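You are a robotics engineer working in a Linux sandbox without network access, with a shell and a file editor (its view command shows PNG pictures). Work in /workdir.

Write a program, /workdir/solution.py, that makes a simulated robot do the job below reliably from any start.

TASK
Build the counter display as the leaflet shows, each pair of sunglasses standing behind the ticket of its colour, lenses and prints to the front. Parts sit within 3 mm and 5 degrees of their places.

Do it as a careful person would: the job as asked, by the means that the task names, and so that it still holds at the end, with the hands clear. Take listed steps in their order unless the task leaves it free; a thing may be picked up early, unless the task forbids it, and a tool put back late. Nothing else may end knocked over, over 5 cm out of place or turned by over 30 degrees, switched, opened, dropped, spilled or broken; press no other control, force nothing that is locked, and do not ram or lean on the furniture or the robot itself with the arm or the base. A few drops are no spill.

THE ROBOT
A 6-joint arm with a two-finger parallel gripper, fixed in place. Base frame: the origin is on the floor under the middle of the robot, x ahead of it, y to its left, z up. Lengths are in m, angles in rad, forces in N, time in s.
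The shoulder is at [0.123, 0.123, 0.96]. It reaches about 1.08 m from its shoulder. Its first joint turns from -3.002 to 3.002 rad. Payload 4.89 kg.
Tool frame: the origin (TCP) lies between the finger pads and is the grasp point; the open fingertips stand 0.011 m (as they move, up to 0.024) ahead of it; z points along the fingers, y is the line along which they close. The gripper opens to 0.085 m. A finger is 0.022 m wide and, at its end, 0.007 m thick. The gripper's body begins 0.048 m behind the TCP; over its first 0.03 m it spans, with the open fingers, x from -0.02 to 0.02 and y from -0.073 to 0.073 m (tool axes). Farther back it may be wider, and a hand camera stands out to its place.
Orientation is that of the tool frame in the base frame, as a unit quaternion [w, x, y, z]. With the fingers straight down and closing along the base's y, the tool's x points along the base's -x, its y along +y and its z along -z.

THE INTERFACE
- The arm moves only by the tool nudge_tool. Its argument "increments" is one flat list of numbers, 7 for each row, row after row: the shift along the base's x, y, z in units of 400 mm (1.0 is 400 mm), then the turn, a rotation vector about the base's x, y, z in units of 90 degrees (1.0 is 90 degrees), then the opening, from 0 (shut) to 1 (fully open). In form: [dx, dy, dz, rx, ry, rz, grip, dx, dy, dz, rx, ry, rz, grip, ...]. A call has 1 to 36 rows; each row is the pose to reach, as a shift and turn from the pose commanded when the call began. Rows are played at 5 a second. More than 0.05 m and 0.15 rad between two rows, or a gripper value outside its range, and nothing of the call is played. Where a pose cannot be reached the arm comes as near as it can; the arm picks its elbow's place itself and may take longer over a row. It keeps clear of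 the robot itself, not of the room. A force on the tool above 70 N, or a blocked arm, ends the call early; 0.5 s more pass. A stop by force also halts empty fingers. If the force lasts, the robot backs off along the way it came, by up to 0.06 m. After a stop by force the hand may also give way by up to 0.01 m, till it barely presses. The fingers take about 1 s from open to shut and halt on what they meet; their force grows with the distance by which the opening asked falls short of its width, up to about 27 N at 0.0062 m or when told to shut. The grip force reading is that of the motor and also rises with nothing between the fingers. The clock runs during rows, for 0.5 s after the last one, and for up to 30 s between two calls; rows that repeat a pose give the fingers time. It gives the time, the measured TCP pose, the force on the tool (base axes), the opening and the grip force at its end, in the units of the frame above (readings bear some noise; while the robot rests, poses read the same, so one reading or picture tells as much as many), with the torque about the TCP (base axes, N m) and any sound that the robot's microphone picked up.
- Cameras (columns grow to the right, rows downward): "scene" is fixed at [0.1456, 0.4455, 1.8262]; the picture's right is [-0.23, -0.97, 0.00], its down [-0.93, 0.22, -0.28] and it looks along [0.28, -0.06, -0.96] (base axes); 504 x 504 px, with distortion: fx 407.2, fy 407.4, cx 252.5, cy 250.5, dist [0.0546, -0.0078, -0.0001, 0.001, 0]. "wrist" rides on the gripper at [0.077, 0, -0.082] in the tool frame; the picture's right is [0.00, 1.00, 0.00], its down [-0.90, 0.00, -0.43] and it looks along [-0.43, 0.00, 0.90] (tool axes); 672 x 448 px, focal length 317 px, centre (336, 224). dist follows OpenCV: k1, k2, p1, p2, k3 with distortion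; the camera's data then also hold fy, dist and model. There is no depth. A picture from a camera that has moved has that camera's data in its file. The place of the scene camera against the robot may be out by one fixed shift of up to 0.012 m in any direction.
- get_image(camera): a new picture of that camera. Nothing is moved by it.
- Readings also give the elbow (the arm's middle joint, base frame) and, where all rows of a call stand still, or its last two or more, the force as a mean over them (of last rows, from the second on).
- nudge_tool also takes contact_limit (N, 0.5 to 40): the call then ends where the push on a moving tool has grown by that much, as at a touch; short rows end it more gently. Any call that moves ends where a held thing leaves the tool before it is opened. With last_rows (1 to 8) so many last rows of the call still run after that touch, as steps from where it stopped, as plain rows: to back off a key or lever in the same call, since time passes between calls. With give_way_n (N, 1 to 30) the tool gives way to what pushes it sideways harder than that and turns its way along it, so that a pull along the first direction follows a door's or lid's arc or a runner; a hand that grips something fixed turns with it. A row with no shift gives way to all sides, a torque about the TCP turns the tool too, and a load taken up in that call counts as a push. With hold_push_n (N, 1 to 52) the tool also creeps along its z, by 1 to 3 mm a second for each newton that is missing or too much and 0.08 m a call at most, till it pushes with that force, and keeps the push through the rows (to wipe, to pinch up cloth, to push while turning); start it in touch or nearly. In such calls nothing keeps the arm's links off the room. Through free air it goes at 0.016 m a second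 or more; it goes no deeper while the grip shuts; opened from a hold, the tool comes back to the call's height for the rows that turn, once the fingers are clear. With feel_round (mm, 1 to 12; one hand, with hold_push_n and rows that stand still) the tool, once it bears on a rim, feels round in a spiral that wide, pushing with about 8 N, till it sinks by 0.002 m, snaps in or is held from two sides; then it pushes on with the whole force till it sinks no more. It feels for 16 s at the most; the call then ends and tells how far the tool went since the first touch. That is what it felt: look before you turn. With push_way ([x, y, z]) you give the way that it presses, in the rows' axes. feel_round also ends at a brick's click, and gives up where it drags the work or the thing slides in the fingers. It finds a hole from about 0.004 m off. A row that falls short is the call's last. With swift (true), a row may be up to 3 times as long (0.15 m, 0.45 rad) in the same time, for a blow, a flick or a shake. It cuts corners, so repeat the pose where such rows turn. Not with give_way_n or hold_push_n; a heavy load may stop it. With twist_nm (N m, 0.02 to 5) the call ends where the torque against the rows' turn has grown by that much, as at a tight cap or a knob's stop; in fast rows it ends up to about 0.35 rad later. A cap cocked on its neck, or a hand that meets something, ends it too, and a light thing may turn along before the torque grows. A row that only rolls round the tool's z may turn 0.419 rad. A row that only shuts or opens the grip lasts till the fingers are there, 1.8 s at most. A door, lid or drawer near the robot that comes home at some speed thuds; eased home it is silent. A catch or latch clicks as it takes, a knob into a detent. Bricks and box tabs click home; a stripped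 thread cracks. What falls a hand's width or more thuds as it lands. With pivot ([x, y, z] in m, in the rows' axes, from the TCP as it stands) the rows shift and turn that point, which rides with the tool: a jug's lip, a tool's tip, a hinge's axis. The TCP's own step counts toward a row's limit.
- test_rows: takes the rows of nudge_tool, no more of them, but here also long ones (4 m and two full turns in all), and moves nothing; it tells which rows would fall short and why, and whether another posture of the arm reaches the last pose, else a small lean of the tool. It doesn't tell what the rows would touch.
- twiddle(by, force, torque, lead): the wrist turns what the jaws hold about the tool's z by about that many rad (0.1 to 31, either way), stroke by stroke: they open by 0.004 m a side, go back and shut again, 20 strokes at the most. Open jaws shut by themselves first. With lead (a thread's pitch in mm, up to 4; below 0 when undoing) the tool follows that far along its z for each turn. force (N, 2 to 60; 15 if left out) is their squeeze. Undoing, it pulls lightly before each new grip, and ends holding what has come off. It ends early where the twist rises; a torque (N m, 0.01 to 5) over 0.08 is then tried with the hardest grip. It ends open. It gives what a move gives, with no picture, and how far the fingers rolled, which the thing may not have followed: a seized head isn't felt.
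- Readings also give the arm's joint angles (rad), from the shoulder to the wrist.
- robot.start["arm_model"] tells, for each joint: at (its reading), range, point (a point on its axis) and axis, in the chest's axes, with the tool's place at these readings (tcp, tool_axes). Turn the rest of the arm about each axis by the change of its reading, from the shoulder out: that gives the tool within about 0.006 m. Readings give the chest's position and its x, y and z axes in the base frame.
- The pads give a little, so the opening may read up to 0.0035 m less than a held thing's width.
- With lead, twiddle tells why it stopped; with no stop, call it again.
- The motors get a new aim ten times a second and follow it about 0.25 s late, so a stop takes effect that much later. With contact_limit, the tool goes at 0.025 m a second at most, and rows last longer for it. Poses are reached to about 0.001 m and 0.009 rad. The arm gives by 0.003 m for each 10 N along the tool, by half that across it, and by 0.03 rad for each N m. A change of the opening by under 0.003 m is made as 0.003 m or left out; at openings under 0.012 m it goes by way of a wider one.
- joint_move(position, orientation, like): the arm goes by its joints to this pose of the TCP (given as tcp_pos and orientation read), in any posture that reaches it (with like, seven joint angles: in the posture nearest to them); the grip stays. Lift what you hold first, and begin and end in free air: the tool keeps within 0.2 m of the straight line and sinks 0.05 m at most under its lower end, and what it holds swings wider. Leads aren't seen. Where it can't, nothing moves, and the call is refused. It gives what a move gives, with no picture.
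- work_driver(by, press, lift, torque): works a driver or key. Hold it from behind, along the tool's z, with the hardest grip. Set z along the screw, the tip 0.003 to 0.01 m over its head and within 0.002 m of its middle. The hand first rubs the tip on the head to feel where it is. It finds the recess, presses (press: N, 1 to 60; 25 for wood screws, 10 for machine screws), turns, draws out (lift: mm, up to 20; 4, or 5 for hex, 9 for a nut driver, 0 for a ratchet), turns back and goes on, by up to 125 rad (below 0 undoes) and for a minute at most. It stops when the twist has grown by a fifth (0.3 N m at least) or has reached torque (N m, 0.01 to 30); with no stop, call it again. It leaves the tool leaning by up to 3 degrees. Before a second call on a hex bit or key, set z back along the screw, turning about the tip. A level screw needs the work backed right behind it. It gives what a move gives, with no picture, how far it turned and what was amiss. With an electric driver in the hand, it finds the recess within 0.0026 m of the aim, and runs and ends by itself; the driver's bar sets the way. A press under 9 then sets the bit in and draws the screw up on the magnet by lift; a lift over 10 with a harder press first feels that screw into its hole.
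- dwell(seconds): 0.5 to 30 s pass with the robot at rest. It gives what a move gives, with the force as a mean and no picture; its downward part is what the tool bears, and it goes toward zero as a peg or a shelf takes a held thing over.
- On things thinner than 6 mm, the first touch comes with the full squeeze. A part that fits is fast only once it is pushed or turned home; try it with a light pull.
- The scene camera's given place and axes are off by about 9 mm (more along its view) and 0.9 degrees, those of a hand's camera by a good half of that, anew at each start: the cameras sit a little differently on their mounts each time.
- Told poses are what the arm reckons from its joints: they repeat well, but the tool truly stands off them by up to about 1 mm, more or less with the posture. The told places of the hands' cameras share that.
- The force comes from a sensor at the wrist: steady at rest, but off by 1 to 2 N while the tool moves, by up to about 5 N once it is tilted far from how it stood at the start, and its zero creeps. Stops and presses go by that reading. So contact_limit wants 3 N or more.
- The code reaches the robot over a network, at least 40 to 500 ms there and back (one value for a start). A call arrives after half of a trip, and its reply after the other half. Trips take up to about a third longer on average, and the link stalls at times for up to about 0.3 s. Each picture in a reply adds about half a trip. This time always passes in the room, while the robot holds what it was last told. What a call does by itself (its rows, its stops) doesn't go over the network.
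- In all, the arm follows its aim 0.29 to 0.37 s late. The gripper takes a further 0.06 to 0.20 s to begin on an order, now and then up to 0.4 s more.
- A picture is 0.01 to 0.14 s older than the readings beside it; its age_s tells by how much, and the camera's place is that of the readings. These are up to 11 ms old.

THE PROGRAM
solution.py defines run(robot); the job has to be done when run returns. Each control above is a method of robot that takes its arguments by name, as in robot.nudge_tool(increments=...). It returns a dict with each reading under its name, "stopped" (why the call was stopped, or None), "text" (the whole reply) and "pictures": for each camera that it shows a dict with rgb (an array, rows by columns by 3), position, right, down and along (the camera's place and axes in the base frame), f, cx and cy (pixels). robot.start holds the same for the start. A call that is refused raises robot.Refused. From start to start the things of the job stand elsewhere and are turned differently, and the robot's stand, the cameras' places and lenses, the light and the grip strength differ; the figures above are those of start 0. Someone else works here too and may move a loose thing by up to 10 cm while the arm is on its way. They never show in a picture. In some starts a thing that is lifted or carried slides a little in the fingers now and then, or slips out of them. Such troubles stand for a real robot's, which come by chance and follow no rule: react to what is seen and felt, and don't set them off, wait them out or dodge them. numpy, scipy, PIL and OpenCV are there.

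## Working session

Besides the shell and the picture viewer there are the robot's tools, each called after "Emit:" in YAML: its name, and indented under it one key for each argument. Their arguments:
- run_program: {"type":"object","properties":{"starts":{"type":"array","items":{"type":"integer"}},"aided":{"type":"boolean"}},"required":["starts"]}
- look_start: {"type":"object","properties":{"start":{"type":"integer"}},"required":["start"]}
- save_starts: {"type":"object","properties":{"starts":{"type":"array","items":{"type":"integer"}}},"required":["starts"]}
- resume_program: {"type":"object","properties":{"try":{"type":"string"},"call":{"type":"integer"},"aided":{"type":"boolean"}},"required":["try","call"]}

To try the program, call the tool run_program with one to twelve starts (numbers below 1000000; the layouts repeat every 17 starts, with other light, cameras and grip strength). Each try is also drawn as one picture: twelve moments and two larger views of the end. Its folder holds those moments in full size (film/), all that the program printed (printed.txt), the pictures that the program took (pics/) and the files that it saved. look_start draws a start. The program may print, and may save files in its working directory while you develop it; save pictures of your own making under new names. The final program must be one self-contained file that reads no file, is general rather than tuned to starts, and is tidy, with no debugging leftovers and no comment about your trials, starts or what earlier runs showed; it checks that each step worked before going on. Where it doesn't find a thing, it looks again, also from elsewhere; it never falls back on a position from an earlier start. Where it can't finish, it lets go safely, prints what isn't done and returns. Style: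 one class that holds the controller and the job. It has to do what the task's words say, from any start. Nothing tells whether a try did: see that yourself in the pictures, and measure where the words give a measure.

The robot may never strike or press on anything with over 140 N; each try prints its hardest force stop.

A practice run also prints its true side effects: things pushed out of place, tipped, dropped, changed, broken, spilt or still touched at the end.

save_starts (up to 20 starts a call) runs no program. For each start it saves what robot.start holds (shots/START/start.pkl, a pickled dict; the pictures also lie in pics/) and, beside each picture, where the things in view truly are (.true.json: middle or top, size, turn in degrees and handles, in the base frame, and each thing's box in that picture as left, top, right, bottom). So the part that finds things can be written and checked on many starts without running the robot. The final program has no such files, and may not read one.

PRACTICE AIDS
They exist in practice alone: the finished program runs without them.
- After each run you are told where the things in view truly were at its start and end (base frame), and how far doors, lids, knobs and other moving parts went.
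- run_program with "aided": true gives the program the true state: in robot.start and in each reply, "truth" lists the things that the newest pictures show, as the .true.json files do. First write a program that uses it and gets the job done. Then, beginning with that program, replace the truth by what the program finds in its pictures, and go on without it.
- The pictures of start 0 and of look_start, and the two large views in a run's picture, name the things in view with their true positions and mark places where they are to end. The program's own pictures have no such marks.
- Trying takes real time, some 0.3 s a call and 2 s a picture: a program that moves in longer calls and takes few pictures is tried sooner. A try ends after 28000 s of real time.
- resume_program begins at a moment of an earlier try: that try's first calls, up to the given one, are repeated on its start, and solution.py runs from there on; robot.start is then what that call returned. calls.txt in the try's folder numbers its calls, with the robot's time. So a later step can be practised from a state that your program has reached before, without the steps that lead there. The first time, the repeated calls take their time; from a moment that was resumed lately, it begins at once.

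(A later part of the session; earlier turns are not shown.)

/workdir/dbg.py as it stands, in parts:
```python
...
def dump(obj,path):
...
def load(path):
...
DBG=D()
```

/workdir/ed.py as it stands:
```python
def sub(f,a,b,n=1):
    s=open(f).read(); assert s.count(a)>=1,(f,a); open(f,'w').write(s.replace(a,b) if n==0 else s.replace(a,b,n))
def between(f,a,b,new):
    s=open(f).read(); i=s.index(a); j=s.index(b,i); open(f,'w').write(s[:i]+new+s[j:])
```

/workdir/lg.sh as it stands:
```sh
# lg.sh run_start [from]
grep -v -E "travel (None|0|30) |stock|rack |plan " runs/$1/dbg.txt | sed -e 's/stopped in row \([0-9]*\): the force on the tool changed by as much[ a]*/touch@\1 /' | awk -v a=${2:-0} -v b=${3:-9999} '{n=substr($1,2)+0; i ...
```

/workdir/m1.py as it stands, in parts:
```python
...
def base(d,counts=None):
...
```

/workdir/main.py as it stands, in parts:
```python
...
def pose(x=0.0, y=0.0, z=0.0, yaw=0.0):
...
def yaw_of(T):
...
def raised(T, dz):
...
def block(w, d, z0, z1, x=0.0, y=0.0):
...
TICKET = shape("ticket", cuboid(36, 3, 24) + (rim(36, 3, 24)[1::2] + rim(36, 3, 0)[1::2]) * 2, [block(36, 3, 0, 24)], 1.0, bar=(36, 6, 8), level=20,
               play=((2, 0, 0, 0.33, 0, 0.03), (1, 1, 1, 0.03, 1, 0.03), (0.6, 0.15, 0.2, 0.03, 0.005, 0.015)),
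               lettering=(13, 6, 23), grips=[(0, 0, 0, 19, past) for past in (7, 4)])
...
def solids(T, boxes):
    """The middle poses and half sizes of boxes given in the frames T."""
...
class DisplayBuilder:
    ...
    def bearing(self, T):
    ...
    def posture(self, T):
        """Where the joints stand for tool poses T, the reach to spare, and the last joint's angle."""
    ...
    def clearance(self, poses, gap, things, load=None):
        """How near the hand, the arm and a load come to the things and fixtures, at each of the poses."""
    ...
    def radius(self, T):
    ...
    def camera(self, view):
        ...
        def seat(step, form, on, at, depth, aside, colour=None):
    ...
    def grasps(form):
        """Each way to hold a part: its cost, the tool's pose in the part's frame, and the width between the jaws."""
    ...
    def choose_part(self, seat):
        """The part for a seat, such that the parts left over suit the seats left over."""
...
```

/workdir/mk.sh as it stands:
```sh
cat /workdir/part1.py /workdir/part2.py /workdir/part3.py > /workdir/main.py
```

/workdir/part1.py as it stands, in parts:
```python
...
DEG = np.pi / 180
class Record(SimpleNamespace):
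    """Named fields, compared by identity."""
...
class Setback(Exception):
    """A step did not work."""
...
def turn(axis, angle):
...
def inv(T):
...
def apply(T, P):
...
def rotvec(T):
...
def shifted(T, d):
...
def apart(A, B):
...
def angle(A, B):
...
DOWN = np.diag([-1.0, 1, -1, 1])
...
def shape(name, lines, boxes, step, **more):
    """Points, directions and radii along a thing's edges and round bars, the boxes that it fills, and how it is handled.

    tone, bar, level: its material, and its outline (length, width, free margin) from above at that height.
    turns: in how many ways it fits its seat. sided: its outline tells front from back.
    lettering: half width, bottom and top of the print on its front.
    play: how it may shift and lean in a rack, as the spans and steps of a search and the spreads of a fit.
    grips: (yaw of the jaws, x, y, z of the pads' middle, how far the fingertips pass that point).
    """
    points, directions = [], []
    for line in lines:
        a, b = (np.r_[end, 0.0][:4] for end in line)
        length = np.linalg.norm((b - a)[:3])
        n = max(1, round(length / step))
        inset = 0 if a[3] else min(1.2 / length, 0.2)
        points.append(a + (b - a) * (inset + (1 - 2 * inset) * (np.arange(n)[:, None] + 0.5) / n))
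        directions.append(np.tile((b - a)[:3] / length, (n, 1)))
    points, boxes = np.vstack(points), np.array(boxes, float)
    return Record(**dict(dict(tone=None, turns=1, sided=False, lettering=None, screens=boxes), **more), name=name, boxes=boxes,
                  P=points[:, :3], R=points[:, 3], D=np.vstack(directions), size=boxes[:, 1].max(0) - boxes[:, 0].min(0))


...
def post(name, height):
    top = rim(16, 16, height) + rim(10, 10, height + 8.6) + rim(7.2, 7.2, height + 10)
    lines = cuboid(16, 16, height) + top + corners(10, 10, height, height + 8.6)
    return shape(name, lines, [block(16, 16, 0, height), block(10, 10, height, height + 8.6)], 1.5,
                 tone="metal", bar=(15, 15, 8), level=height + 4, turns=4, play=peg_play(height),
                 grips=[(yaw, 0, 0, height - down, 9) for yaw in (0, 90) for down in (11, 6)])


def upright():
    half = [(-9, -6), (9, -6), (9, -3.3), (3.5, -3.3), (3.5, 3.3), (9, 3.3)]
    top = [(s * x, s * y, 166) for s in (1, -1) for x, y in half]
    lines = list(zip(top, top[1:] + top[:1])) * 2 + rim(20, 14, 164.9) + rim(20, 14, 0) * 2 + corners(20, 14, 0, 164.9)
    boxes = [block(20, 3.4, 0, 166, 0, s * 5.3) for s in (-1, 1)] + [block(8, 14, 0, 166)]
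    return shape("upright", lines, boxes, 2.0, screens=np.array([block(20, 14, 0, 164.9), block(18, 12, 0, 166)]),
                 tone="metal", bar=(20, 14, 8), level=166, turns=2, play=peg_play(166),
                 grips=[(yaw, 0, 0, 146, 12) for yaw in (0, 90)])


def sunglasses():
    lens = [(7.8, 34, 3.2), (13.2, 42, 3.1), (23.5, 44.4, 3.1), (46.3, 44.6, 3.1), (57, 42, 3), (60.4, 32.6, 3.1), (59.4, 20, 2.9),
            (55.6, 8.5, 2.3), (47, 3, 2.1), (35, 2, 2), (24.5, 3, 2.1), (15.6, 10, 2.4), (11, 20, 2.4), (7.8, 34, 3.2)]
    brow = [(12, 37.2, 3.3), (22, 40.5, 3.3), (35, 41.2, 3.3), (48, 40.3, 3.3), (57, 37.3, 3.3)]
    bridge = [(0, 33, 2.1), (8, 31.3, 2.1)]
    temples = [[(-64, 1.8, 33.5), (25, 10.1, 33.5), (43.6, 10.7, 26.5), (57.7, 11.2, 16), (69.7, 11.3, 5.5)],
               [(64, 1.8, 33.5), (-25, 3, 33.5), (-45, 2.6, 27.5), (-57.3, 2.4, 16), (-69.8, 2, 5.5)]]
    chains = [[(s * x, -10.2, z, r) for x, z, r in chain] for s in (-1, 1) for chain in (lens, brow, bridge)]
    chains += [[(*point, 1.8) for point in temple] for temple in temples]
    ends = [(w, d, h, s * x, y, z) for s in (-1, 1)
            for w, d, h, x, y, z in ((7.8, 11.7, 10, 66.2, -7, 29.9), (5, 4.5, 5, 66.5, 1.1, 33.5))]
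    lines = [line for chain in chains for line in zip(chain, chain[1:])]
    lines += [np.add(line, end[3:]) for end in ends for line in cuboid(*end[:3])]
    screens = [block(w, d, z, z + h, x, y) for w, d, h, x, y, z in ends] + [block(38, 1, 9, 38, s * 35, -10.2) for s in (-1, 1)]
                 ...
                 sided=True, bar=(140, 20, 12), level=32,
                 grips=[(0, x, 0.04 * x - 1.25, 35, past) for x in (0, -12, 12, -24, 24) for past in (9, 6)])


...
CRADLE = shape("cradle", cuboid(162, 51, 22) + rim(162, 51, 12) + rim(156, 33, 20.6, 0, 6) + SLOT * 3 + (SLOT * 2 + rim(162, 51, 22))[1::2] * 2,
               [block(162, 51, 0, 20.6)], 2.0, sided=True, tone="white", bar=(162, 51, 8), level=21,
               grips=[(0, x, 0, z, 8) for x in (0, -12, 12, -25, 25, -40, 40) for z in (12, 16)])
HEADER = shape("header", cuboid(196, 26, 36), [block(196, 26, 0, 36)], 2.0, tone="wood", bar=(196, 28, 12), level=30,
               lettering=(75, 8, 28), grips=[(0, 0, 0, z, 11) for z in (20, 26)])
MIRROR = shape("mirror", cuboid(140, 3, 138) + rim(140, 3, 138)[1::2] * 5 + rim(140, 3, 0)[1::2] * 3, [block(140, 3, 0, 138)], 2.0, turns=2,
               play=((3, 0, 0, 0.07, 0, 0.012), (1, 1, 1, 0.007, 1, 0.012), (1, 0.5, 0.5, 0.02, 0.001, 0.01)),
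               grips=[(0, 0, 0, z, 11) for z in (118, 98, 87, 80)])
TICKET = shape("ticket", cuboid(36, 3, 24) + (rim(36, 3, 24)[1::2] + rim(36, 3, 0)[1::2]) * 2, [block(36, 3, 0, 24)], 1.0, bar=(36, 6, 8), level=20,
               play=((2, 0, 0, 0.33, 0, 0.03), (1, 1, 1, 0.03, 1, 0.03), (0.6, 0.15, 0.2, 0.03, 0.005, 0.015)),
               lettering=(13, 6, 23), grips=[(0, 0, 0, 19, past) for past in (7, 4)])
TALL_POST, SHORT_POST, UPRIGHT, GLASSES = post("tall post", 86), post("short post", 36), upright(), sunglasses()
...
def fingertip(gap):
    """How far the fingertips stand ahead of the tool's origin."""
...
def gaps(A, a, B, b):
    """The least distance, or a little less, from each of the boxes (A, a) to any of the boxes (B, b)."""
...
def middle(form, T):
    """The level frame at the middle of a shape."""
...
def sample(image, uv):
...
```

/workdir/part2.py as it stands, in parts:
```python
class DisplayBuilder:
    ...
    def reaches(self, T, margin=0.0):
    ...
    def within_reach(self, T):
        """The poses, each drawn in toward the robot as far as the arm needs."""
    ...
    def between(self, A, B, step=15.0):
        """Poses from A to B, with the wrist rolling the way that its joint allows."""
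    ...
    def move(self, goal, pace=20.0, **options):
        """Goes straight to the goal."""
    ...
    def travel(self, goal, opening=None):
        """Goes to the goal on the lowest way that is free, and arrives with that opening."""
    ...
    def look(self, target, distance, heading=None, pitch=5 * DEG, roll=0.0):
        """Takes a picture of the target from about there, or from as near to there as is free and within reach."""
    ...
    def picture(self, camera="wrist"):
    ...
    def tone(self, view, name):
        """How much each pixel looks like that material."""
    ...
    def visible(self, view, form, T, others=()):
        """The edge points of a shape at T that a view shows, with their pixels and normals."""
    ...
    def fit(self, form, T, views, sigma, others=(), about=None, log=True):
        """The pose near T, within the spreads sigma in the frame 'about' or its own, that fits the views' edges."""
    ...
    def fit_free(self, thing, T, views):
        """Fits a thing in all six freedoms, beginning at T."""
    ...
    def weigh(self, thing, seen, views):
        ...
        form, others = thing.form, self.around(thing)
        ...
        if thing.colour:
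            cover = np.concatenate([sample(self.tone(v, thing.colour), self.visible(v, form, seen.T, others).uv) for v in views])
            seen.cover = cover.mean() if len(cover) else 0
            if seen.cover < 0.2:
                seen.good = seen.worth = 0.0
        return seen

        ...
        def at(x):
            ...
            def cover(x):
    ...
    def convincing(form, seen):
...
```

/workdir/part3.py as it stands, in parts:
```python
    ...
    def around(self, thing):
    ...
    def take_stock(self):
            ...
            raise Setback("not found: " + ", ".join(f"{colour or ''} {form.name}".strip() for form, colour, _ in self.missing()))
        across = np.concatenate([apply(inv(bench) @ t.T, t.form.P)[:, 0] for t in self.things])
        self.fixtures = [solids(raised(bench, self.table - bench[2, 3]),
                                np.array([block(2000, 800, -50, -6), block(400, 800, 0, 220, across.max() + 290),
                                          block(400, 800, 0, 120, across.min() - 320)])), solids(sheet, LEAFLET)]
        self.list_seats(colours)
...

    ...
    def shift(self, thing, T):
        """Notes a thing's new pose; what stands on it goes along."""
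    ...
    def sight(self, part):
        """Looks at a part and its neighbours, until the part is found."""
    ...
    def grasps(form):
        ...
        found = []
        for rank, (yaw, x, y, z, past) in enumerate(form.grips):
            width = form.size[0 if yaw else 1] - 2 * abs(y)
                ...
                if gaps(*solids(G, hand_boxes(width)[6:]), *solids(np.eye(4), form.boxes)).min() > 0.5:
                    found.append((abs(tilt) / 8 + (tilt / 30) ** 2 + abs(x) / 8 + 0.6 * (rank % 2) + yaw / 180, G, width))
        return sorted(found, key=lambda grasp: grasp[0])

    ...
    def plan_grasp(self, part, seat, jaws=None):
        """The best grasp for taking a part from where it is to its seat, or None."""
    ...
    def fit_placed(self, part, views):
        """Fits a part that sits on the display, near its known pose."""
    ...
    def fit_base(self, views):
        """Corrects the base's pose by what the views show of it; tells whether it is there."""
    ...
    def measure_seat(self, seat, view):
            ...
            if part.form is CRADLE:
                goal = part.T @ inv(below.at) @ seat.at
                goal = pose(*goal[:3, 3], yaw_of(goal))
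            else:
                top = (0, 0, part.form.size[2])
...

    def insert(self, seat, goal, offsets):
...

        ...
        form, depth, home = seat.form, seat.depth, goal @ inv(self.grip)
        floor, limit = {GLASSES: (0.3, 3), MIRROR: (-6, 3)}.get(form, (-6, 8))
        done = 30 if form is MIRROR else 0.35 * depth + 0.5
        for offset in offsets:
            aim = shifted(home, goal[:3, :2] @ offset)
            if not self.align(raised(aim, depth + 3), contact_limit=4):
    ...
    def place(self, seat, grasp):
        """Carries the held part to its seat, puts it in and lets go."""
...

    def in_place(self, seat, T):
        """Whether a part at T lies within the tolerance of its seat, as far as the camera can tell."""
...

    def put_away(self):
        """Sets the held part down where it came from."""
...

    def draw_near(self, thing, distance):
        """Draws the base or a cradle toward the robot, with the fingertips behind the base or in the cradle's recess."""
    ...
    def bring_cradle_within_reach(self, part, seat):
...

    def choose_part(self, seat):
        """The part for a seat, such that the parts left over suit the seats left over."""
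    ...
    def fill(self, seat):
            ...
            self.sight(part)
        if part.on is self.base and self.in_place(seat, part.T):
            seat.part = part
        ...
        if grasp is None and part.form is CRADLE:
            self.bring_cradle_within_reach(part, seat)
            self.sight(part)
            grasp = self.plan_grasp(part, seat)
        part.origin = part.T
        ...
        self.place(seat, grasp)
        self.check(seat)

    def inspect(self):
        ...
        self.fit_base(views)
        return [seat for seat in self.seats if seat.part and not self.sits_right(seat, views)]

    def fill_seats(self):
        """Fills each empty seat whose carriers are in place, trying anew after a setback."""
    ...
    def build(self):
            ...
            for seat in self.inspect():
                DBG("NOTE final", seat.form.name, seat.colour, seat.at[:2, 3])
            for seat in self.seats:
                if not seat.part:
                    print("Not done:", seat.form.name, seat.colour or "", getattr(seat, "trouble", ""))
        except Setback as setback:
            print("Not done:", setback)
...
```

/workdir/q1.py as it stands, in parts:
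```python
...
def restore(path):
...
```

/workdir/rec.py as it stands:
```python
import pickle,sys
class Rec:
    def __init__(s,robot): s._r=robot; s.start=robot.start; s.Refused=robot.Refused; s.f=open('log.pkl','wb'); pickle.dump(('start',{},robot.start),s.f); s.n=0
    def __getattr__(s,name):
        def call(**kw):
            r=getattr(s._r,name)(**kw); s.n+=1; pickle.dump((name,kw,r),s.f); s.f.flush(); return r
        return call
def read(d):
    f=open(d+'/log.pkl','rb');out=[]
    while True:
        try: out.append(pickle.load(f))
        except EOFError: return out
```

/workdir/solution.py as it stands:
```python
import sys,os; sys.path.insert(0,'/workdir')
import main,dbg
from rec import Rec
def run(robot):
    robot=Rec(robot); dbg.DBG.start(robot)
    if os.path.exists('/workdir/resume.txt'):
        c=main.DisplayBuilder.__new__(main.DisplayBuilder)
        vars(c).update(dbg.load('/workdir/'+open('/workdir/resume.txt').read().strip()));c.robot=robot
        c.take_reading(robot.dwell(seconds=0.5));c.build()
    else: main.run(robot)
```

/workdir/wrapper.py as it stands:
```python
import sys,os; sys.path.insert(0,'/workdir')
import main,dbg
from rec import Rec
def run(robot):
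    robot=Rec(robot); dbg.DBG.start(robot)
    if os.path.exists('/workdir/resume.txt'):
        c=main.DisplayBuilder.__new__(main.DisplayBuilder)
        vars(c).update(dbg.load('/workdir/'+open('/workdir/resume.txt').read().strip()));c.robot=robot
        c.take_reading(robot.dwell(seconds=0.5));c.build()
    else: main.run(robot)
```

View /workdir/v/a.png

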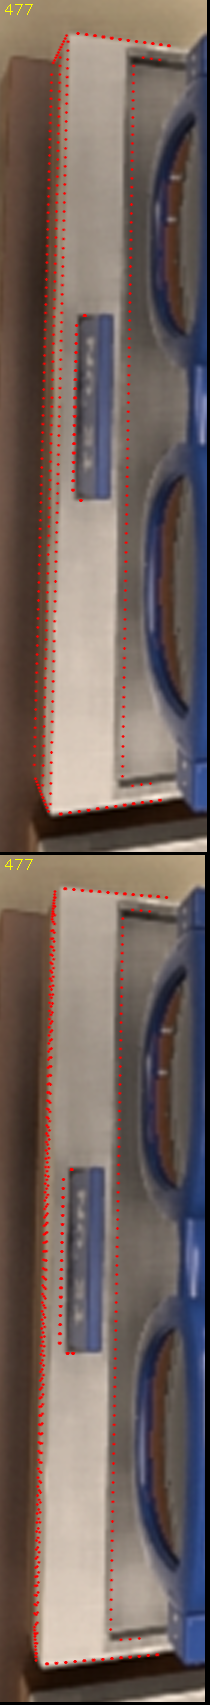

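```bash
cd /workdir && python3 -c "
from q1 import *
d='runs/019_start57';c,V,F,L=load(d,{474,477});k=restore(d+'/state477.pkl')
for n in V: print(n,V[n].rgb.shape,(inv(k.base.T)@c.camera(V[n])).round(2))
print(np.degrees(k.heading),np.degrees(yaw_of(k.base.T)))
"; sh lg.sh 019_start57 473 477 | cut -c1-150
```

```text
474 (448, 672, 3) [[  0.03  -1.    -0.02 -83.67]
 [ -1.    -0.03   0.01 -60.34]
 [ -0.01   0.02  -1.   251.47]
 [  0.     0.     0.     1.  ]]
477 (448, 672, 3) [[   0.01   -0.99   -0.11  -84.85]
 [  -0.94   -0.05    0.34 -121.26]
 [  -0.34    0.1    -0.93  264.  ]
 [   0.      0.      0.      1.  ]]
46.200253013955695 -44.80757642374764
#477 base 0.75 154 [0.25 0.09 -0.25] 0.06
#477 placed cradle 787 (0.71 0.60 [-0.35 0.99 0.38] [0.23 0.11 0.47]) (0.74 0.65 [-0.30 1.76 1.92] [7.72 0.22 0.42])
#477 NOTE cradle off
#477 placed sunglasses 1346 (0.82 0.51 [-0.82 1.64 0.72] [-0.30 0.05 0.11]) (0.82 0.52 [-0.75 1.61 0.91] [-0.39 0.51 0.15])
#477 ===== sunglasses yellow [85.0 -56.0 58.0]
#477 travel 70 0 17.9 [51.9 58.9]
```

```bash
cd /workdir && for s in 51 52 53 54 57 58; do n=$(tail -1 runs/019_start$s/dbg.txt | cut -d' ' -f1); grep "^$n placed" runs/019_start$s/dbg.txt | python3 -c "
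import sys,re
for l in sys.stdin:
    v=[float(x) for x in re.findall(r'-?\d+\.?\d*',l)]
    if v[11]>v[3]+0.04 or v[2]<0.5 or sum(x*x for x in v[4:7])>7: print('$s',l.split()[2],'n%d g%.2f w%.2f (%.1f %.1f %.1f)(%.0f %.0f %.0f) | g%.2f w%.2f (%.1f %.1f %.1f)(%.0f %.0f %.0f)'%tuple(v[1:18]))
"; done; echo; grep -h "placed ticket" runs/019_start5[1-4]/dbg.txt | python3 -c "
import sys,re
for i,l in enumerate(sys.stdin):
    v=[float(x) for x in re.findall(r'-?\d+\.?\d*',l)]
    if i%8<4: print('n%d g%.2f w%.2f (%.1f %.1f %.1f)(%.0f %.0f %.0f) | g%.2f w%.2f (%.1f %.1f %.1f)(%.0f %.0f %.0f)'%tuple(v[1:18]))
"
```

```text
51 ticket n427 g0.00 w0.00 (-0.9 0.2 -0.1)(-0 0 1) | g0.00 w0.00 (-0.8 3.2 -0.5)(13 -1 1)
51 ticket n423 g0.00 w0.00 (-0.6 1.2 -0.9)(-0 -0 -0) | g0.00 w0.00 (-1.0 3.9 0.8)(14 1 0)
52 cradle n1634 g0.67 w0.66 (-0.1 2.2 2.1)(7 0 0) | g0.77 w0.68 (-0.1 1.0 0.7)(0 0 0)
52 ticket n441 g0.00 w0.00 (-0.6 0.2 0.0)(-0 0 1) | g0.79 w0.41 (-0.7 3.4 -0.3)(15 4 1)
52 ticket n432 g0.00 w0.00 (-0.7 0.5 -0.2)(0 -0 -0) | g0.78 w0.48 (-0.7 3.3 0.4)(14 0 -0)
53 tall n83 g0.87 w0.39 (0.1 -0.4 0.3)(0 0 0) | g0.59 w0.46 (0.4 -6.5 0.9)(7 -0 -22)
54 ticket n432 g0.00 w0.00 (-0.9 0.1 0.2)(0 0 1) | g0.73 w0.42 (-0.7 3.1 0.7)(15 -0 1)
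54 sunglasses n1239 g0.77 w0.47 (3.4 0.3 0.8)(-0 0 1) | g0.77 w0.47 (3.4 0.2 1.1)(-0 0 1)
57 ticket n455 g0.00 w0.00 (-0.0 0.3 0.6)(-0 -0 1) | g0.00 w0.00 (0.5 3.6 -0.1)(14 -3 0)
58 ticket n452 g0.00 w0.00 (0.3 -2.5 -0.0)(0 0 -0) | g0.00 w0.00 (0.2 0.3 -0.6)(15 -1 1)
58 sunglasses n1791 g0.77 w0.53 (1.8 -2.9 1.0)(3 0 -1) | g0.77 w0.54 (1.8 -2.9 1.4)(3 0 -1)

n277 g0.89 w0.52 (-0.7 -0.1 -0.1)(-0 0 -0) | g0.83 w0.54 (-0.7 -0.4 -1.3)(-2 0 0)
n278 g0.79 w0.49 (-0.4 1.0 -0.9)(-0 0 0) | g0.78 w0.51 (0.2 0.5 -1.7)(-4 -3 -0)
n281 g0.76 w0.48 (-0.5 0.3 0.3)(0 0 0) | g0.75 w0.46 (-0.8 1.6 -0.0)(6 1 0)
n277 g0.74 w0.52 (0.1 0.8 -0.0)(-0 0 1) | g0.76 w0.52 (-0.4 0.7 -1.4)(-1 2 1)
n291 g0.88 w0.57 (-0.5 -0.0 0.1)(-0 0 1) | g0.87 w0.56 (-1.1 -0.1 -0.1)(-0 3 2)
n297 g0.89 w0.53 (-0.3 0.5 -0.6)(0 -0 0) | g0.90 w0.55 (0.1 0.6 -1.2)(0 -3 -0)
n293 g0.81 w0.50 (-0.5 -0.2 0.2)(-0 0 2) | g0.83 w0.50 (-0.8 0.2 0.2)(2 2 1)
n283 g0.78 w0.58 (-0.0 0.9 -0.2)(-0 -0 -1) | g0.85 w0.56 (0.3 1.3 -0.7)(1 -3 -2)
n284 g0.77 w0.56 (-1.6 -0.1 -0.5)(0 0 0) | g0.82 w0.55 (-1.8 0.1 -0.7)(1 1 0)
n285 g0.88 w0.52 (-0.1 0.9 -1.0)(0 -0 -0) | g0.85 w0.55 (0.8 1.0 -2.3)(1 -5 -0)
n282 g0.80 w0.49 (-0.1 0.1 -0.3)(-0 0 1) | g0.85 w0.51 (-1.1 0.6 -1.8)(0 -0 0)
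n285 g0.79 w0.57 (0.2 0.7 0.5)(0 -0 1) | g0.82 w0.52 (-0.4 0.3 0.7)(-1 3 1)
n284 g0.89 w0.57 (-1.1 0.1 0.1)(-0 0 2) | g0.88 w0.58 (-1.2 0.4 0.1)(2 1 2)
n282 g0.94 w0.55 (-0.7 -0.4 -0.4)(0 0 -0) | g0.86 w0.54 (-0.3 -0.5 -1.0)(-1 -1 -0)
n294 g0.92 w0.53 (-0.1 0.0 0.2)(-0 0 0) | g0.90 w0.53 (-0.4 0.0 0.4)(-0 1 0)
n292 g0.79 w0.59 (0.5 0.5 0.4)(-0 0 0) | g0.84 w0.55 (-0.1 -0.1 1.3)(-1 3 2)
```

```bash
cd /workdir && cat > t14.py <<'E'
from q1 import *
def who(c,T,gap,skip):
    out=[]
    for t in c.things:
        if t in skip: continue
        fx=c.fixtures;c.fixtures=[solids(pose(z=-999),np.array([block(1,1,0,1)]))]
        r=c.clearance(T[None],gap,[t])[0];c.fixtures=fx
        if r<4: out.append((t.form.name,round(float(r),1)))
    fx=c.fixtures
    for i,f in enumerate(fx):
        for j in range(len(f[0])):
            c.fixtures=[(f[0][j:j+1],f[1][j:j+1])];r=c.clearance(T[None],gap,[])[0]
            if r<4: out.append(('fix%d.%d'%(i,j),round(float(r),1)))
    c.fixtures=fx;return out
c=restore('runs/%s/state%s.pkl'%(sys.argv[1],sys.argv[2]));seat=[s for s in c.seats if not s.part and s.form.name==sys.argv[3]][0];part=c.choose_part(seat)
print('radius',c.radius(part.T),'rel yaw',np.degrees(yaw_of(part.T)-c.bearing(part.T)),'base rel',np.degrees(yaw_of(c.base.T)-c.bearing(c.base.T)),(inv(c.base.T)@part.T)[:3,3])
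goal=c.base.T@seat.at;n=0
for cost,G,w in c.grasps(part.form):
    a,b=c.posture(np.array([part.T@G,raised(part.T@G,30)])),c.posture(raised(goal@G,seat.depth+8))
    if a.spare.min()>-15 and n<int(sys.argv[4]):
        n+=1;print('%.1f'%cost,G[:3,3].round(),'x%+d'%np.sign(G[0,0]),'t%.0f'%np.degrees(np.arcsin(G[0,2])),'pick',a.spare.round(),a.roll[0].round(1),who(c,part.T@G,w+8,[part,part.on]),'place',b.spare.round(),b.roll.round(1),who(c,goal@G,w+7,[part]))
E
python3 t14.py 019_start55 123 header 14; python3 t14.py 019_start56 333 cradle 10
```

```text
radius 663.3842679308736 rel yaw -84.0330576264124 base rel -88.77787314107445 [  44.16 -118.97    0.22]
0.0 [ 0.  0. 33.] x-1 t0 pick [260. 256.] 1.3 [('base', -0.7)] place 33.0 1.4 []
0.0 [ 0.  0. 33.] x+1 t0 pick [260. 256.] -1.9 [('base', -0.7)] place 33.0 -1.7 []
0.6 [ 0.  0. 39.] x-1 t0 pick [259. 255.] 1.3 [('base', -0.7)] place 31.0 1.4 []
0.6 [ 0.  0. 39.] x+1 t0 pick [259. 255.] -1.9 [('base', -0.7)] place 31.0 -1.7 []
1.1 [-2.  0. 33.] x-1 t8 pick [263. 259.] 1.3 [('base', -0.7)] place 34.0 1.4 []
1.1 [ 2. -0. 33.] x+1 t-8 pick [255. 251.] -1.9 [('base', -0.7)] place 31.0 -1.8 []
1.1 [ 2.  0. 33.] x-1 t-8 pick [255. 251.] 1.2 [('base', -0.7)] place 31.0 1.4 []
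1.1 [-2.  0. 33.] x+1 t8 pick [263. 259.] -1.8 [('base', -0.7)] place 34.0 -1.7 []
1.7 [-2.  0. 39.] x-1 t8 pick [262. 258.] 1.3 [('base', -0.7)] place 32.0 1.4 []
1.7 [ 2. -0. 39.] x+1 t-8 pick [254. 250.] -1.9 [('base', -0.7)] place 29.0 -1.8 []
1.7 [ 2.  0. 39.] x-1 t-8 pick [254. 250.] 1.2 [('base', -0.7)] place 29.0 1.4 []
1.7 [-2.  0. 39.] x+1 t8 pick [262. 258.] -1.8 [('base', -0.7)] place 32.0 -1.7 []
2.3 [-4.  0. 33.] x-1 t16 pick [264. 261.] 1.4 [('base', -1.0)] place 35.0 1.5 []
2.3 [ 4. -0. 33.] x+1 t-16 pick [248. 244.] -2.0 [('base', -1.0)] place 29.0 -1.8 []
radius 1014.670611535881 rel yaw -193.09183102593656 base rel -93.29077129920314 [-426.43  162.38    0.04]
3.6 [ 5. -0. 24.] x+1 t-24 pick [-1. -1.] 0.1 [('mirror stand', -8.9)] place 144.0 -2.0 [('header', -8.3), ('upright', -4.0)]
3.6 [ 5.  0. 24.] x-1 t-24 pick [-1. -1.] -3.0 [('mirror stand', -8.9)] place 144.0 1.2 [('header', -8.3), ('upright', -4.0)]
4.2 [ 5. -0. 28.] x+1 t-24 pick [-1. -1.] 0.1 [('mirror stand', -6.7)] place 143.0 -2.0 [('header', -9.8), ('upright', -4.0)]
4.2 [ 5.  0. 28.] x-1 t-24 pick [-1. -1.] -3.0 [('mirror stand', -6.7)] place 143.0 1.2 [('header', -9.8), ('upright', -4.0)]
5.1 [ 7. -0. 23.] x+1 t-32 pick [22. 23.] 0.1 [('mirror stand', -8.8)] place 138.0 -2.0 [('header', -0.3), ('upright', 1.9)]
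5.1 [ 7.  0. 23.] x-1 t-32 pick [22. 23.] -3.0 [('mirror stand', -8.8)] place 138.0 1.1 [('header', -0.3), ('upright', 1.9)]
5.1 [-7. -0. 24.] x+1 t-24 pick [-13. -12.] 0.1 [('mirror stand', -9.8)] place 146.0 -2.0 [('header', -14.7), ('upright', -7.0), ('mirror', 1.2)]
5.1 [-7.  0. 24.] x-1 t-24 pick [-13. -12.] -3.0 [('mirror stand', -9.8)] place 146.0 1.2 [('header', -14.7), ('upright', -7.0), ('mirror', 1.2)]
5.1 [17. -0. 24.] x+1 t-24 pick [11. 11.] 0.1 [('mirror stand', -7.9)] place 141.0 -2.0 [('header', 2.7)]
5.1 [17.  0. 24.] x-1 t-24 pick [11. 11.] -3.0 [('mirror stand', -7.9)] place 141.0 1.2 [('header', 2.7)]
```

```bash
cd /workdir && cat > e4.py <<'E'
from ed import *
f='part1.py'
sub(f,"grips: (yaw of the jaws, x, y, z of the pads' middle, how far the fingertips pass that point).","grips: (yaw of the jaws, x, y, z of the pads' middle, how far the fingertips pass that point, cost).")
sub(f,"(yaw, 0, 0, height - down, 9) for yaw in (0, 90) for down in (11, 6)","(yaw, 0, 0, height - down, 9, cost) for yaw in (0, 90) for down, cost in ((11, 0), (6, 0.6))")
sub(f,"(yaw, 0, 0, 146, 12) for yaw in (0, 90)","(yaw, 0, 0, 146, 12, yaw / 90) for yaw in (0, 90)")
sub(f,"(0, x, 0.04 * x - 1.25, 35, past) for x in (0, -12, 12, -24, 24) for past in (9, 6)","(0, x, 0.04 * x - 1.25, 35, past, cost + 6 * (x == 0)) for x in (-24, 24, 0) for past, cost in ((9, 0), (6, 0.6))")
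sub(f,"(0, x, 0, z, 8) for x in (0, -12, 12, -25, 25, -40, 40) for z in (12, 16)","(0, x, 0, z, 8, abs(x) / 8 + (z - 12) / 7) for x in (0, -12, 12, -25, 25, -40, 40) for z in (12, 16)")
sub(f,"(0, 0, 0, z, 11) for z in (20, 26)","(0, 0, 0, z, past, cost) for z, past, cost in ((20, 11, 0), (26, 11, 0.6), (30, 6, 4))")
sub(f,"(0, 0, 0, z, 11) for z in (118, 98, 87, 80)","(0, 0, 0, z, 11, (118 - z) / 50) for z in (118, 98, 87, 80)")
sub(f,"(0, 0, 0, 19, past) for past in (7, 4)","(0, 0, 0, 19, 7, 0), (0, 0, 0, 19, 4, 0.6)")
f='part2.py'
sub(f,'''            cover = np.concatenate([sample(self.tone(v, thing.colour), self.visible(v, form, seen.T, others).uv) for v in views])
            seen.cover = cover.mean() if len(cover) else 0
''','''            shown = [sample(self.tone(v, thing.colour), self.visible(v, form, seen.T, others).uv) for v in views]
            seen.cover = max(tone.sum() / (len(tone) + 10) for tone in shown)
''')
f='part3.py'
sub(f,"for rank, (yaw, x, y, z, past) in enumerate(form.grips):","for yaw, x, y, z, past, cost in form.grips:")
sub(f,"(abs(tilt) / 8 + (tilt / 30) ** 2 + abs(x) / 8 + 0.6 * (rank % 2) + yaw / 180, G, width)","(cost + abs(tilt) / 8 + (tilt / 30) ** 2, G, width)")
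sub(f,'''        across = np.concatenate([apply(inv(bench) @ t.T, t.form.P)[:, 0] for t in self.things])
''','''        taken = np.vstack([apply(inv(bench) @ t.T, t.form.P)[:, :2] for t in self.things])
        self.bench = Record(T=bench, low=taken.min(0), high=taken.max(0))
''')
sub(f,"across.max() + 290","self.bench.high[0] + 290");sub(f,"across.min() - 320","self.bench.low[0] - 320")
sub(f,'''        floor, limit = {GLASSES: (0.3, 3), MIRROR: (-6, 3)}.get(form, (-6, 8))
        done = 30 if form is MIRROR else 0.35 * depth + 0.5
        for offset in offsets:
''','''        floor, limit, done = {GLASSES: (2, 3, 3.3), MIRROR: (-6, 3, 30)}.get(form, (-6, 8, 0.35 * depth + 0.5))
        for offset in [(0, 0.4)] if form is GLASSES else offsets:
''')
between(f,'    def in_place(self','    def put_away(','''    def in_place(self, seat, part):
        """Whether a part lies within the tolerance of its seat; sunglasses, which have play, are first held to a closer one."""
        ideal = self.base.T @ seat.at
        miss = middle(seat.form, part.T)[:3, 3] - middle(seat.form, ideal)[:3, 3]
        limit = 2.4 if seat.form is GLASSES and len(part.failed) < 2 else 3.2
        return np.linalg.norm(miss[:2]) < limit and abs(miss[2]) < 3 and angle(ideal, part.T) < 5 * DEG

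    def sits_right(self, seat, views):
        """Measures a part in its seat; tells whether it is in place, or at least not seen to be out of it."""
        part, ideal = seat.part, self.base.T @ seat.at
        seen = free = self.fit_placed(part, views)
        if seen.count < 100:
            return True
        if part.colour or seen.good < 0.55 and part.form is not MIRROR:
            free = max((self.fit_free(part, raised(seen.T, h), views) for h in (0, min(seat.depth, 10) / 2)), key=lambda fit: fit.worth)
        show = lambda s: (s.good, s.worth, (inv(middle(part.form, ideal)) @ middle(part.form, s.T))[:3, 3], np.degrees(rotvec(inv(ideal) @ s.T)))
        DBG("placed", part.form.name, seen.count, show(seen), show(free))
        if free.worth > seen.worth + 0.05:
            seen = free
        if self.convincing(part.form, seen):
            part.T = seen.T
        return self.convincing(part.form, seen) and self.in_place(seat, part)

    def check(self, seat):
        """Looks at a part in its seat from two sides; tells whether it is in place."""
        part = seat.part
        views = [self.picture(), self.look(middle(part.form, part.T)[:3, 3], 170 + part.form.size[2] / 2, self.heading, 38 * DEG)]
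        self.fit_base(views)
        for below in seat.on:
            if below.form is CRADLE and not self.sits_right(below, views):
                DBG("NOTE cradle off")
        return self.sits_right(seat, views)

''')
sub(f,'self.in_place(seat, part.T):','self.in_place(seat, part):')
sub(f,'''        self.check(seat)
''','''        if not self.check(seat):
            DBG("NOTE askew")
            seat.part = None
            part.failed.append(grasp.G)
            raise Setback(f"the {part.form.name} does not sit right")
''')
between(f,'    def draw_near(self','    def choose_part(','''    def plan_draw(self, thing, wall, depth, opening, distance):
        """The tool's poses that hook the fingertips so deep behind a wall's top edge and draw it along its y, or None."""
        for tilt, flip in itertools.product((10, 20, 30, 40, 50), (1, -1)):
            hook = pose(0, -depth * np.tan(tilt * DEG) - 4, -depth, flip * 90 * DEG)
            T = wall @ hook @ turn("y", flip * tilt * DEG) @ DOWN @ pose(11 * flip, 0, -fingertip(opening))
            way = np.array([raised(T, 35), raised(T, 15)] + [shifted(T, wall[:3, 1] * d) for d in np.linspace(0, distance + 4, 8)])
            if self.reaches(way, 3).all() and self.clearance(way, opening, [t for t in self.things if t is not thing]).min() > 3:
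                return Record(way=way, opening=opening, shift=wall[:3, 1] * distance)
        return None

    def draw(self, thing, plan):
        """Draws a thing over the table."""
        DBG("draw", plan.shift, np.degrees(np.arccos(-plan.way[0, 2, 2])))
        self.travel(plan.way[0], plan.opening)
        seen = self.fit(thing.form, thing.T, [self.picture()], (2, 2, 0.3, 0, 0, 0.02), self.around(thing))
        if not self.convincing(thing.form, seen):
            raise Setback(f"the {thing.form.name} is no longer where it was")
        way = seen.T @ inv(thing.T) @ plan.way
        self.move(way[2], 3.0, contact_limit=5)
        self.move(way[-1], 4.0, contact_limit=25)
        DBG("drawn", self.force, (inv(way[-1]) @ self.tool)[:3, 3])
        self.shift(thing, shifted(seen.T, plan.shift))
        self.move(shifted(self.tool, -3 * plan.shift / np.linalg.norm(plan.shift)), 3.0)
        self.move(self.within_reach(raised(self.tool, 45)), 8.0)
        self.sight(thing)

    def bring_base_within_reach(self):
        """Draws the base nearer, by less than 5 cm, where the arm cannot lift a part over its seat."""
        origin = self.base.T
        for _ in range(3):
            spare = min(self.posture(np.array([raised(self.base.T @ seat.at @ G, seat.depth + 8) for cost, G, _ in
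                                               self.grasps(seat.form) if cost < 4])).spare.max() for seat in self.seats[:4])
            distance = min(14 - 1.1 * spare, 46 - apart(origin, self.base.T))
            DBG("spare", spare)
            if spare > 8 or distance < 3:
                return
            facing = self.base.T[:2, 1] @ (self.arm.root[:2] - self.base.T[:2, 3]) > 0
            plan = self.plan_draw(self.base, self.base.T @ pose(yaw=0 if facing else np.pi) @ pose(0, -95, 22), 12, 60.0, distance)
            if plan:
                self.draw(self.base, plan)

    def free_cradle(self, part, seat):
        """Draws a cradle by its recess to where it can be grasped."""
        start = part.T
        others = [np.concatenate(p) for p in zip(*(solids(t.T, t.form.boxes) for t in self.things if t is not part))]
        for distance, side in itertools.product(range(20, 201, 20), range(4)):
            wall = start @ pose(0, 6, 22, side * 90 * DEG) @ pose(0, 78 if side % 2 else 16.5)
            swept = np.array([shifted(start, wall[:3, 1] * d) for d in range(0, distance + 11, 10)])
            room = gaps(*solids(swept, CRADLE.boxes), *others)
            end = (inv(self.bench.T) @ swept[-1])[:2, 3]
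            if room.min() < min(room[0, 0] - 1, 5) or (end < self.bench.low + 25).any() or (end > self.bench.high).any():
                continue
            plan = self.plan_draw(part, wall, 4.5, 6.0 if side % 2 else 60.0, distance + 8)
            part.T = swept[-2]
            grasp = plan and self.plan_grasp(part, seat)
            part.T = start
            if grasp:
                return self.draw(part, plan)
        raise Setback("the cradle cannot be drawn to where it can be grasped")

''')
sub(f,'''            self.bring_cradle_within_reach(part, seat)
            self.sight(part)
''','''            self.free_cradle(part, seat)
''')
sub(f,'''        return [seat for seat in self.seats if seat.part and not self.sits_right(seat, views)]''','''        return [seat for seat in self.seats if seat.part and not self.sits_right(seat, views)]''')
sub(f,'''                DBG("NOTE final", seat.form.name, seat.colour, seat.at[:2, 3])
''','''                DBG("NOTE final", seat.form.name, seat.colour, seat.at[:2, 3])
                if seat.colour:
                    seat.part = None
            self.fill_seats()
''')
E
python3 e4.py && sh mk.sh && cat > t15.py <<'E'
from q1 import *
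import time
c=restore('runs/019_start56/state333.pkl');seat=[s for s in c.seats if not s.part and s.form.name=='cradle'][0];part=c.choose_part(seat)
k=restore('runs/019_start56/state35.pkl');bench=pose(*k.base.T[:3,3],k.heading-np.pi/2)
taken = np.vstack([apply(inv(bench) @ t.T, t.form.P)[:, :2] for t in k.things]);c.bench=Record(T=bench, low=taken.min(0), high=taken.max(0));print(c.bench.low,c.bench.high)
for t in c.things:
    if apart(t.T,part.T)<400: print(t.form.name,(inv(part.T)@t.T)[:3,3],np.degrees(yaw_of(inv(part.T)@t.T)))
c.draw=lambda part,plan:print(plan.shift,plan.opening,np.degrees(np.arccos(-plan.way[0,2,2])))
t=time.time();c.free_cradle(part,seat);print(time.time()-t)
E
python3 t15.py; grep -n "REST\b" part3.py | head -3
```

```text
[-520.42 -273.8 ] [487.2  208.58]
mirror stand [ 58.71 -67.86   0.61] 175.38784399746453
cradle [ 0. -0.  0.] 1.5586875260334768e-15
cradle [233.33 292.76  92.44] 75.43351713078069
tall post [227.24 294.11   5.76] 75.9336287094001
upright [173.88 318.36   5.93] 75.65214124738469
[-104.76  -26.24   -0.01] 6.0 10.00311688753585
2.4989264011383057
524:        part, rest = self.held, self.base.T @ REST @ grasp.rest
694:            first = self.plan_grasp(part, Record(at=REST, on=[], depth=0))
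697:                part.T = self.base.T @ REST @ first.turn
```

```bash
cd /workdir && cat >> t15.py <<'E'
del c.draw
dbg.dump(vars(c),'runs/019_start56/statex.pkl')
E
python3 t15.py >/dev/null && echo runs/019_start56/statex.pkl > resume.txt
```

```text
(no output)
```

Emit:
resume_program:
  try: "019_start56"
  call: 333
  aided: true

```text
start 56: the program ran to its end; ended at 1186 s after 271 calls; force stops 0; side effects: none; picture: runs/021_start56/film.png
truly, at the start (base frame, m): display base middle [0.797, 0.038, 0.751], turned -90.0 degrees; short post middle [0.679, -0.248, 0.763], turned -113.0 degrees; display cradle middle [0.572, 0.382, 0.751], turned 93.0 degrees; blue ticket middle [0.558, 0.064, 0.757], turned -84.0 degrees; blue sunglasses middle [0.746, -0.235, 0.764], turned -90.0 degrees; short post middle [0.841, -0.206, 0.763], turned 98.0 degrees; display cradle middle [0.674, 0.336, 0.751], turned -90.0 degrees; yellow ticket middle [0.551, 0.124, 0.757], turned -84.0 degrees; yellow sunglasses middle [0.926, -0.234, 0.764], turned -123.0 degrees; tall post middle [0.706, -0.405, 0.794], turned -83.0 degrees; display cradle middle [0.766, 0.375, 0.751], turned -83.0 degrees; pink ticket middle [0.545, 0.183, 0.757], turned -84.0 degrees; pink sunglasses middle [0.579, -0.161, 0.764], turned -90.0 degrees; tall post middle [0.756, -0.399, 0.794], turned -83.0 degrees; display cradle middle [0.926, 0.374, 0.751], turned -167.0 degrees; green ticket middle [0.564, 0.004, 0.757], turned -84.0 degrees
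truly, at the end (base frame, m): display base middle [0.797, 0.038, 0.751], turned -90.0 degrees; display cradle middle [0.735, -0.047, 0.793], turned -90.0 degrees; blue ticket middle [0.717, 0.124, 0.809], turned -90.0 degrees; blue sunglasses middle [0.743, 0.123, 0.822], turned -91.0 degrees; display cradle middle [0.807, 0.123, 0.843], turned -91.0 degrees; yellow ticket middle [0.715, -0.047, 0.809], turned -91.0 degrees; yellow sunglasses middle [0.742, -0.046, 0.822], turned -91.0 degrees; tall post middle [0.813, 0.123, 0.794], turned -90.0 degrees; display cradle middle [0.736, 0.123, 0.793], turned -90.0 degrees; pink ticket middle [0.788, 0.123, 0.859], turned -90.0 degrees; pink sunglasses middle [0.814, 0.121, 0.872], turned -91.0 degrees; tall post middle [0.812, -0.047, 0.794], turned 0.0 degrees; display cradle middle [0.806, -0.048, 0.843], turned -90.0 degrees; green ticket middle [0.786, -0.047, 0.859], turned -90.0 degrees; green sunglasses middle [0.812, -0.046, 0.872], turned -91.0 degrees; grooved upright middle [0.871, 0.112, 0.829], turned 89.0 degrees
```

```bash
cd /workdir && rm resume.txt; python3 sm.py 021 | cut -c1-420; python3 t12.py 021; grep -h draw runs/021*/dbg.txt
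```

```text
== 021_start56 
  #1 cradle ins 0 | #3 draw [-104.8 -26.2 -0.03] 10.0
  #84 ticket pink ins 7 | #98 slid x-0.1 z2.9 r-0 g0.87
  #138 sunglasses blue ins 2 | #162 placed sunglasses 1221 (0.84 0.54 [-1.00 2.47 -0.14] [-0.16 0.06 -1.59]) (0.84 0.52 [-0.98 2.46 -0.12] [-0.20 0.15 -1.57]) | #162 SETBACK the sunglasses does not sit right
  #162 sunglasses blue ins 2 | #169 NOTE recover ((0.61 0.41 base [-0.10 -1.31 -0.63] 0.04) (0.78 0.54 base [-0.10 -0.02 -0.50] 0.25) (0.76 0.54 base [-0.88 0.06 -0.22] 1.03))
  #216 sunglasses pink ins 2 | #230 slid x-0.9 z-0.8 r2 g0.75
  #239 sunglasses green ins 3 | #253 slid x0.3 z-0.3 r0 g0.73
  truth n=15 bad=0 
021_start56
  #138 blue   g(x-29 z52 t16) gap22.1 anc(0.1 0.1) cr(0.1 1.1) ins 2.1 F0.7 (-0.1 0.9) seen 0.54(-1.0 2.5 -0.1) free 0.52(-1.0 2.5 -0.1) TRUE (-1.0 2.0) tilt 0/0
  #162 blue   g(x-29 z52 t16) gap22.1 anc(0.0 -0.5) cr(0.5 1.0) ins 2.3 F1.1 (0.1 0.0) seen 0.50(0.1 0.5 0.9) free 0.53(-0.1 0.2 1.5) TRUE (0.0 1.0) tilt 0/0
  #190 yellow g(x29 z52 t16) gap25.3 anc(0.3 0.7) cr(-0.2 0.4) ins 2.6 F-0.3 (-0.1 0.9) seen 0.52(-0.6 1.0 0.8) free 0.51(-0.6 1.0 1.1) TRUE (-1.0 1.0) tilt 0/0
  #216 pink   g(x-31 z52 t24) gap22.1 anc(0.1 -0.3) cr(0.7 -1.5) ins 2.2 F0.6 (-0.2 0.5) seen 0.47(1.7 -0.9 1.7) free 0.46(1.7 -0.9 2.0) TRUE (1.9 1.0) tilt 0/0
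  #239 green  g(x31 z52 t24) gap25.3 anc(0.3 0.6) cr(0.2 -0.8) ins 2.6 F-0.8 (-0.8 0.2) seen 0.51(-1.3 0.3 0.9) free 0.51(-1.3 0.3 1.1)
#3 draw [-104.8 -26.2 -0.03] 10.0
#7 drawn [0.00 0.60 -0.30] [-0.14 0.14 -0.11]
```

```bash
cd /workdir && python3 - <<'E'
from ed import *
f='part3.py'
sub(f,"for offset in [(0, 0.4)] if form is GLASSES else offsets:","for offset in [(0, 0)] if form is GLASSES else offsets:")
sub(f,'''                goal = part.T @ inv(below.at) @ seat.at
                goal = pose(*goal[:3, 3], yaw_of(goal))
''','''                share = 1 if seat.form is TICKET else 0.5
                measured = inv(goal) @ part.T @ inv(below.at) @ seat.at
                goal = goal @ pose(*share * measured[:3, 3], share * yaw_of(measured))
''')
E
sh mk.sh; python3 -c "import main"; cmp wrapper.py solution.py
```

```text
(no output)
```

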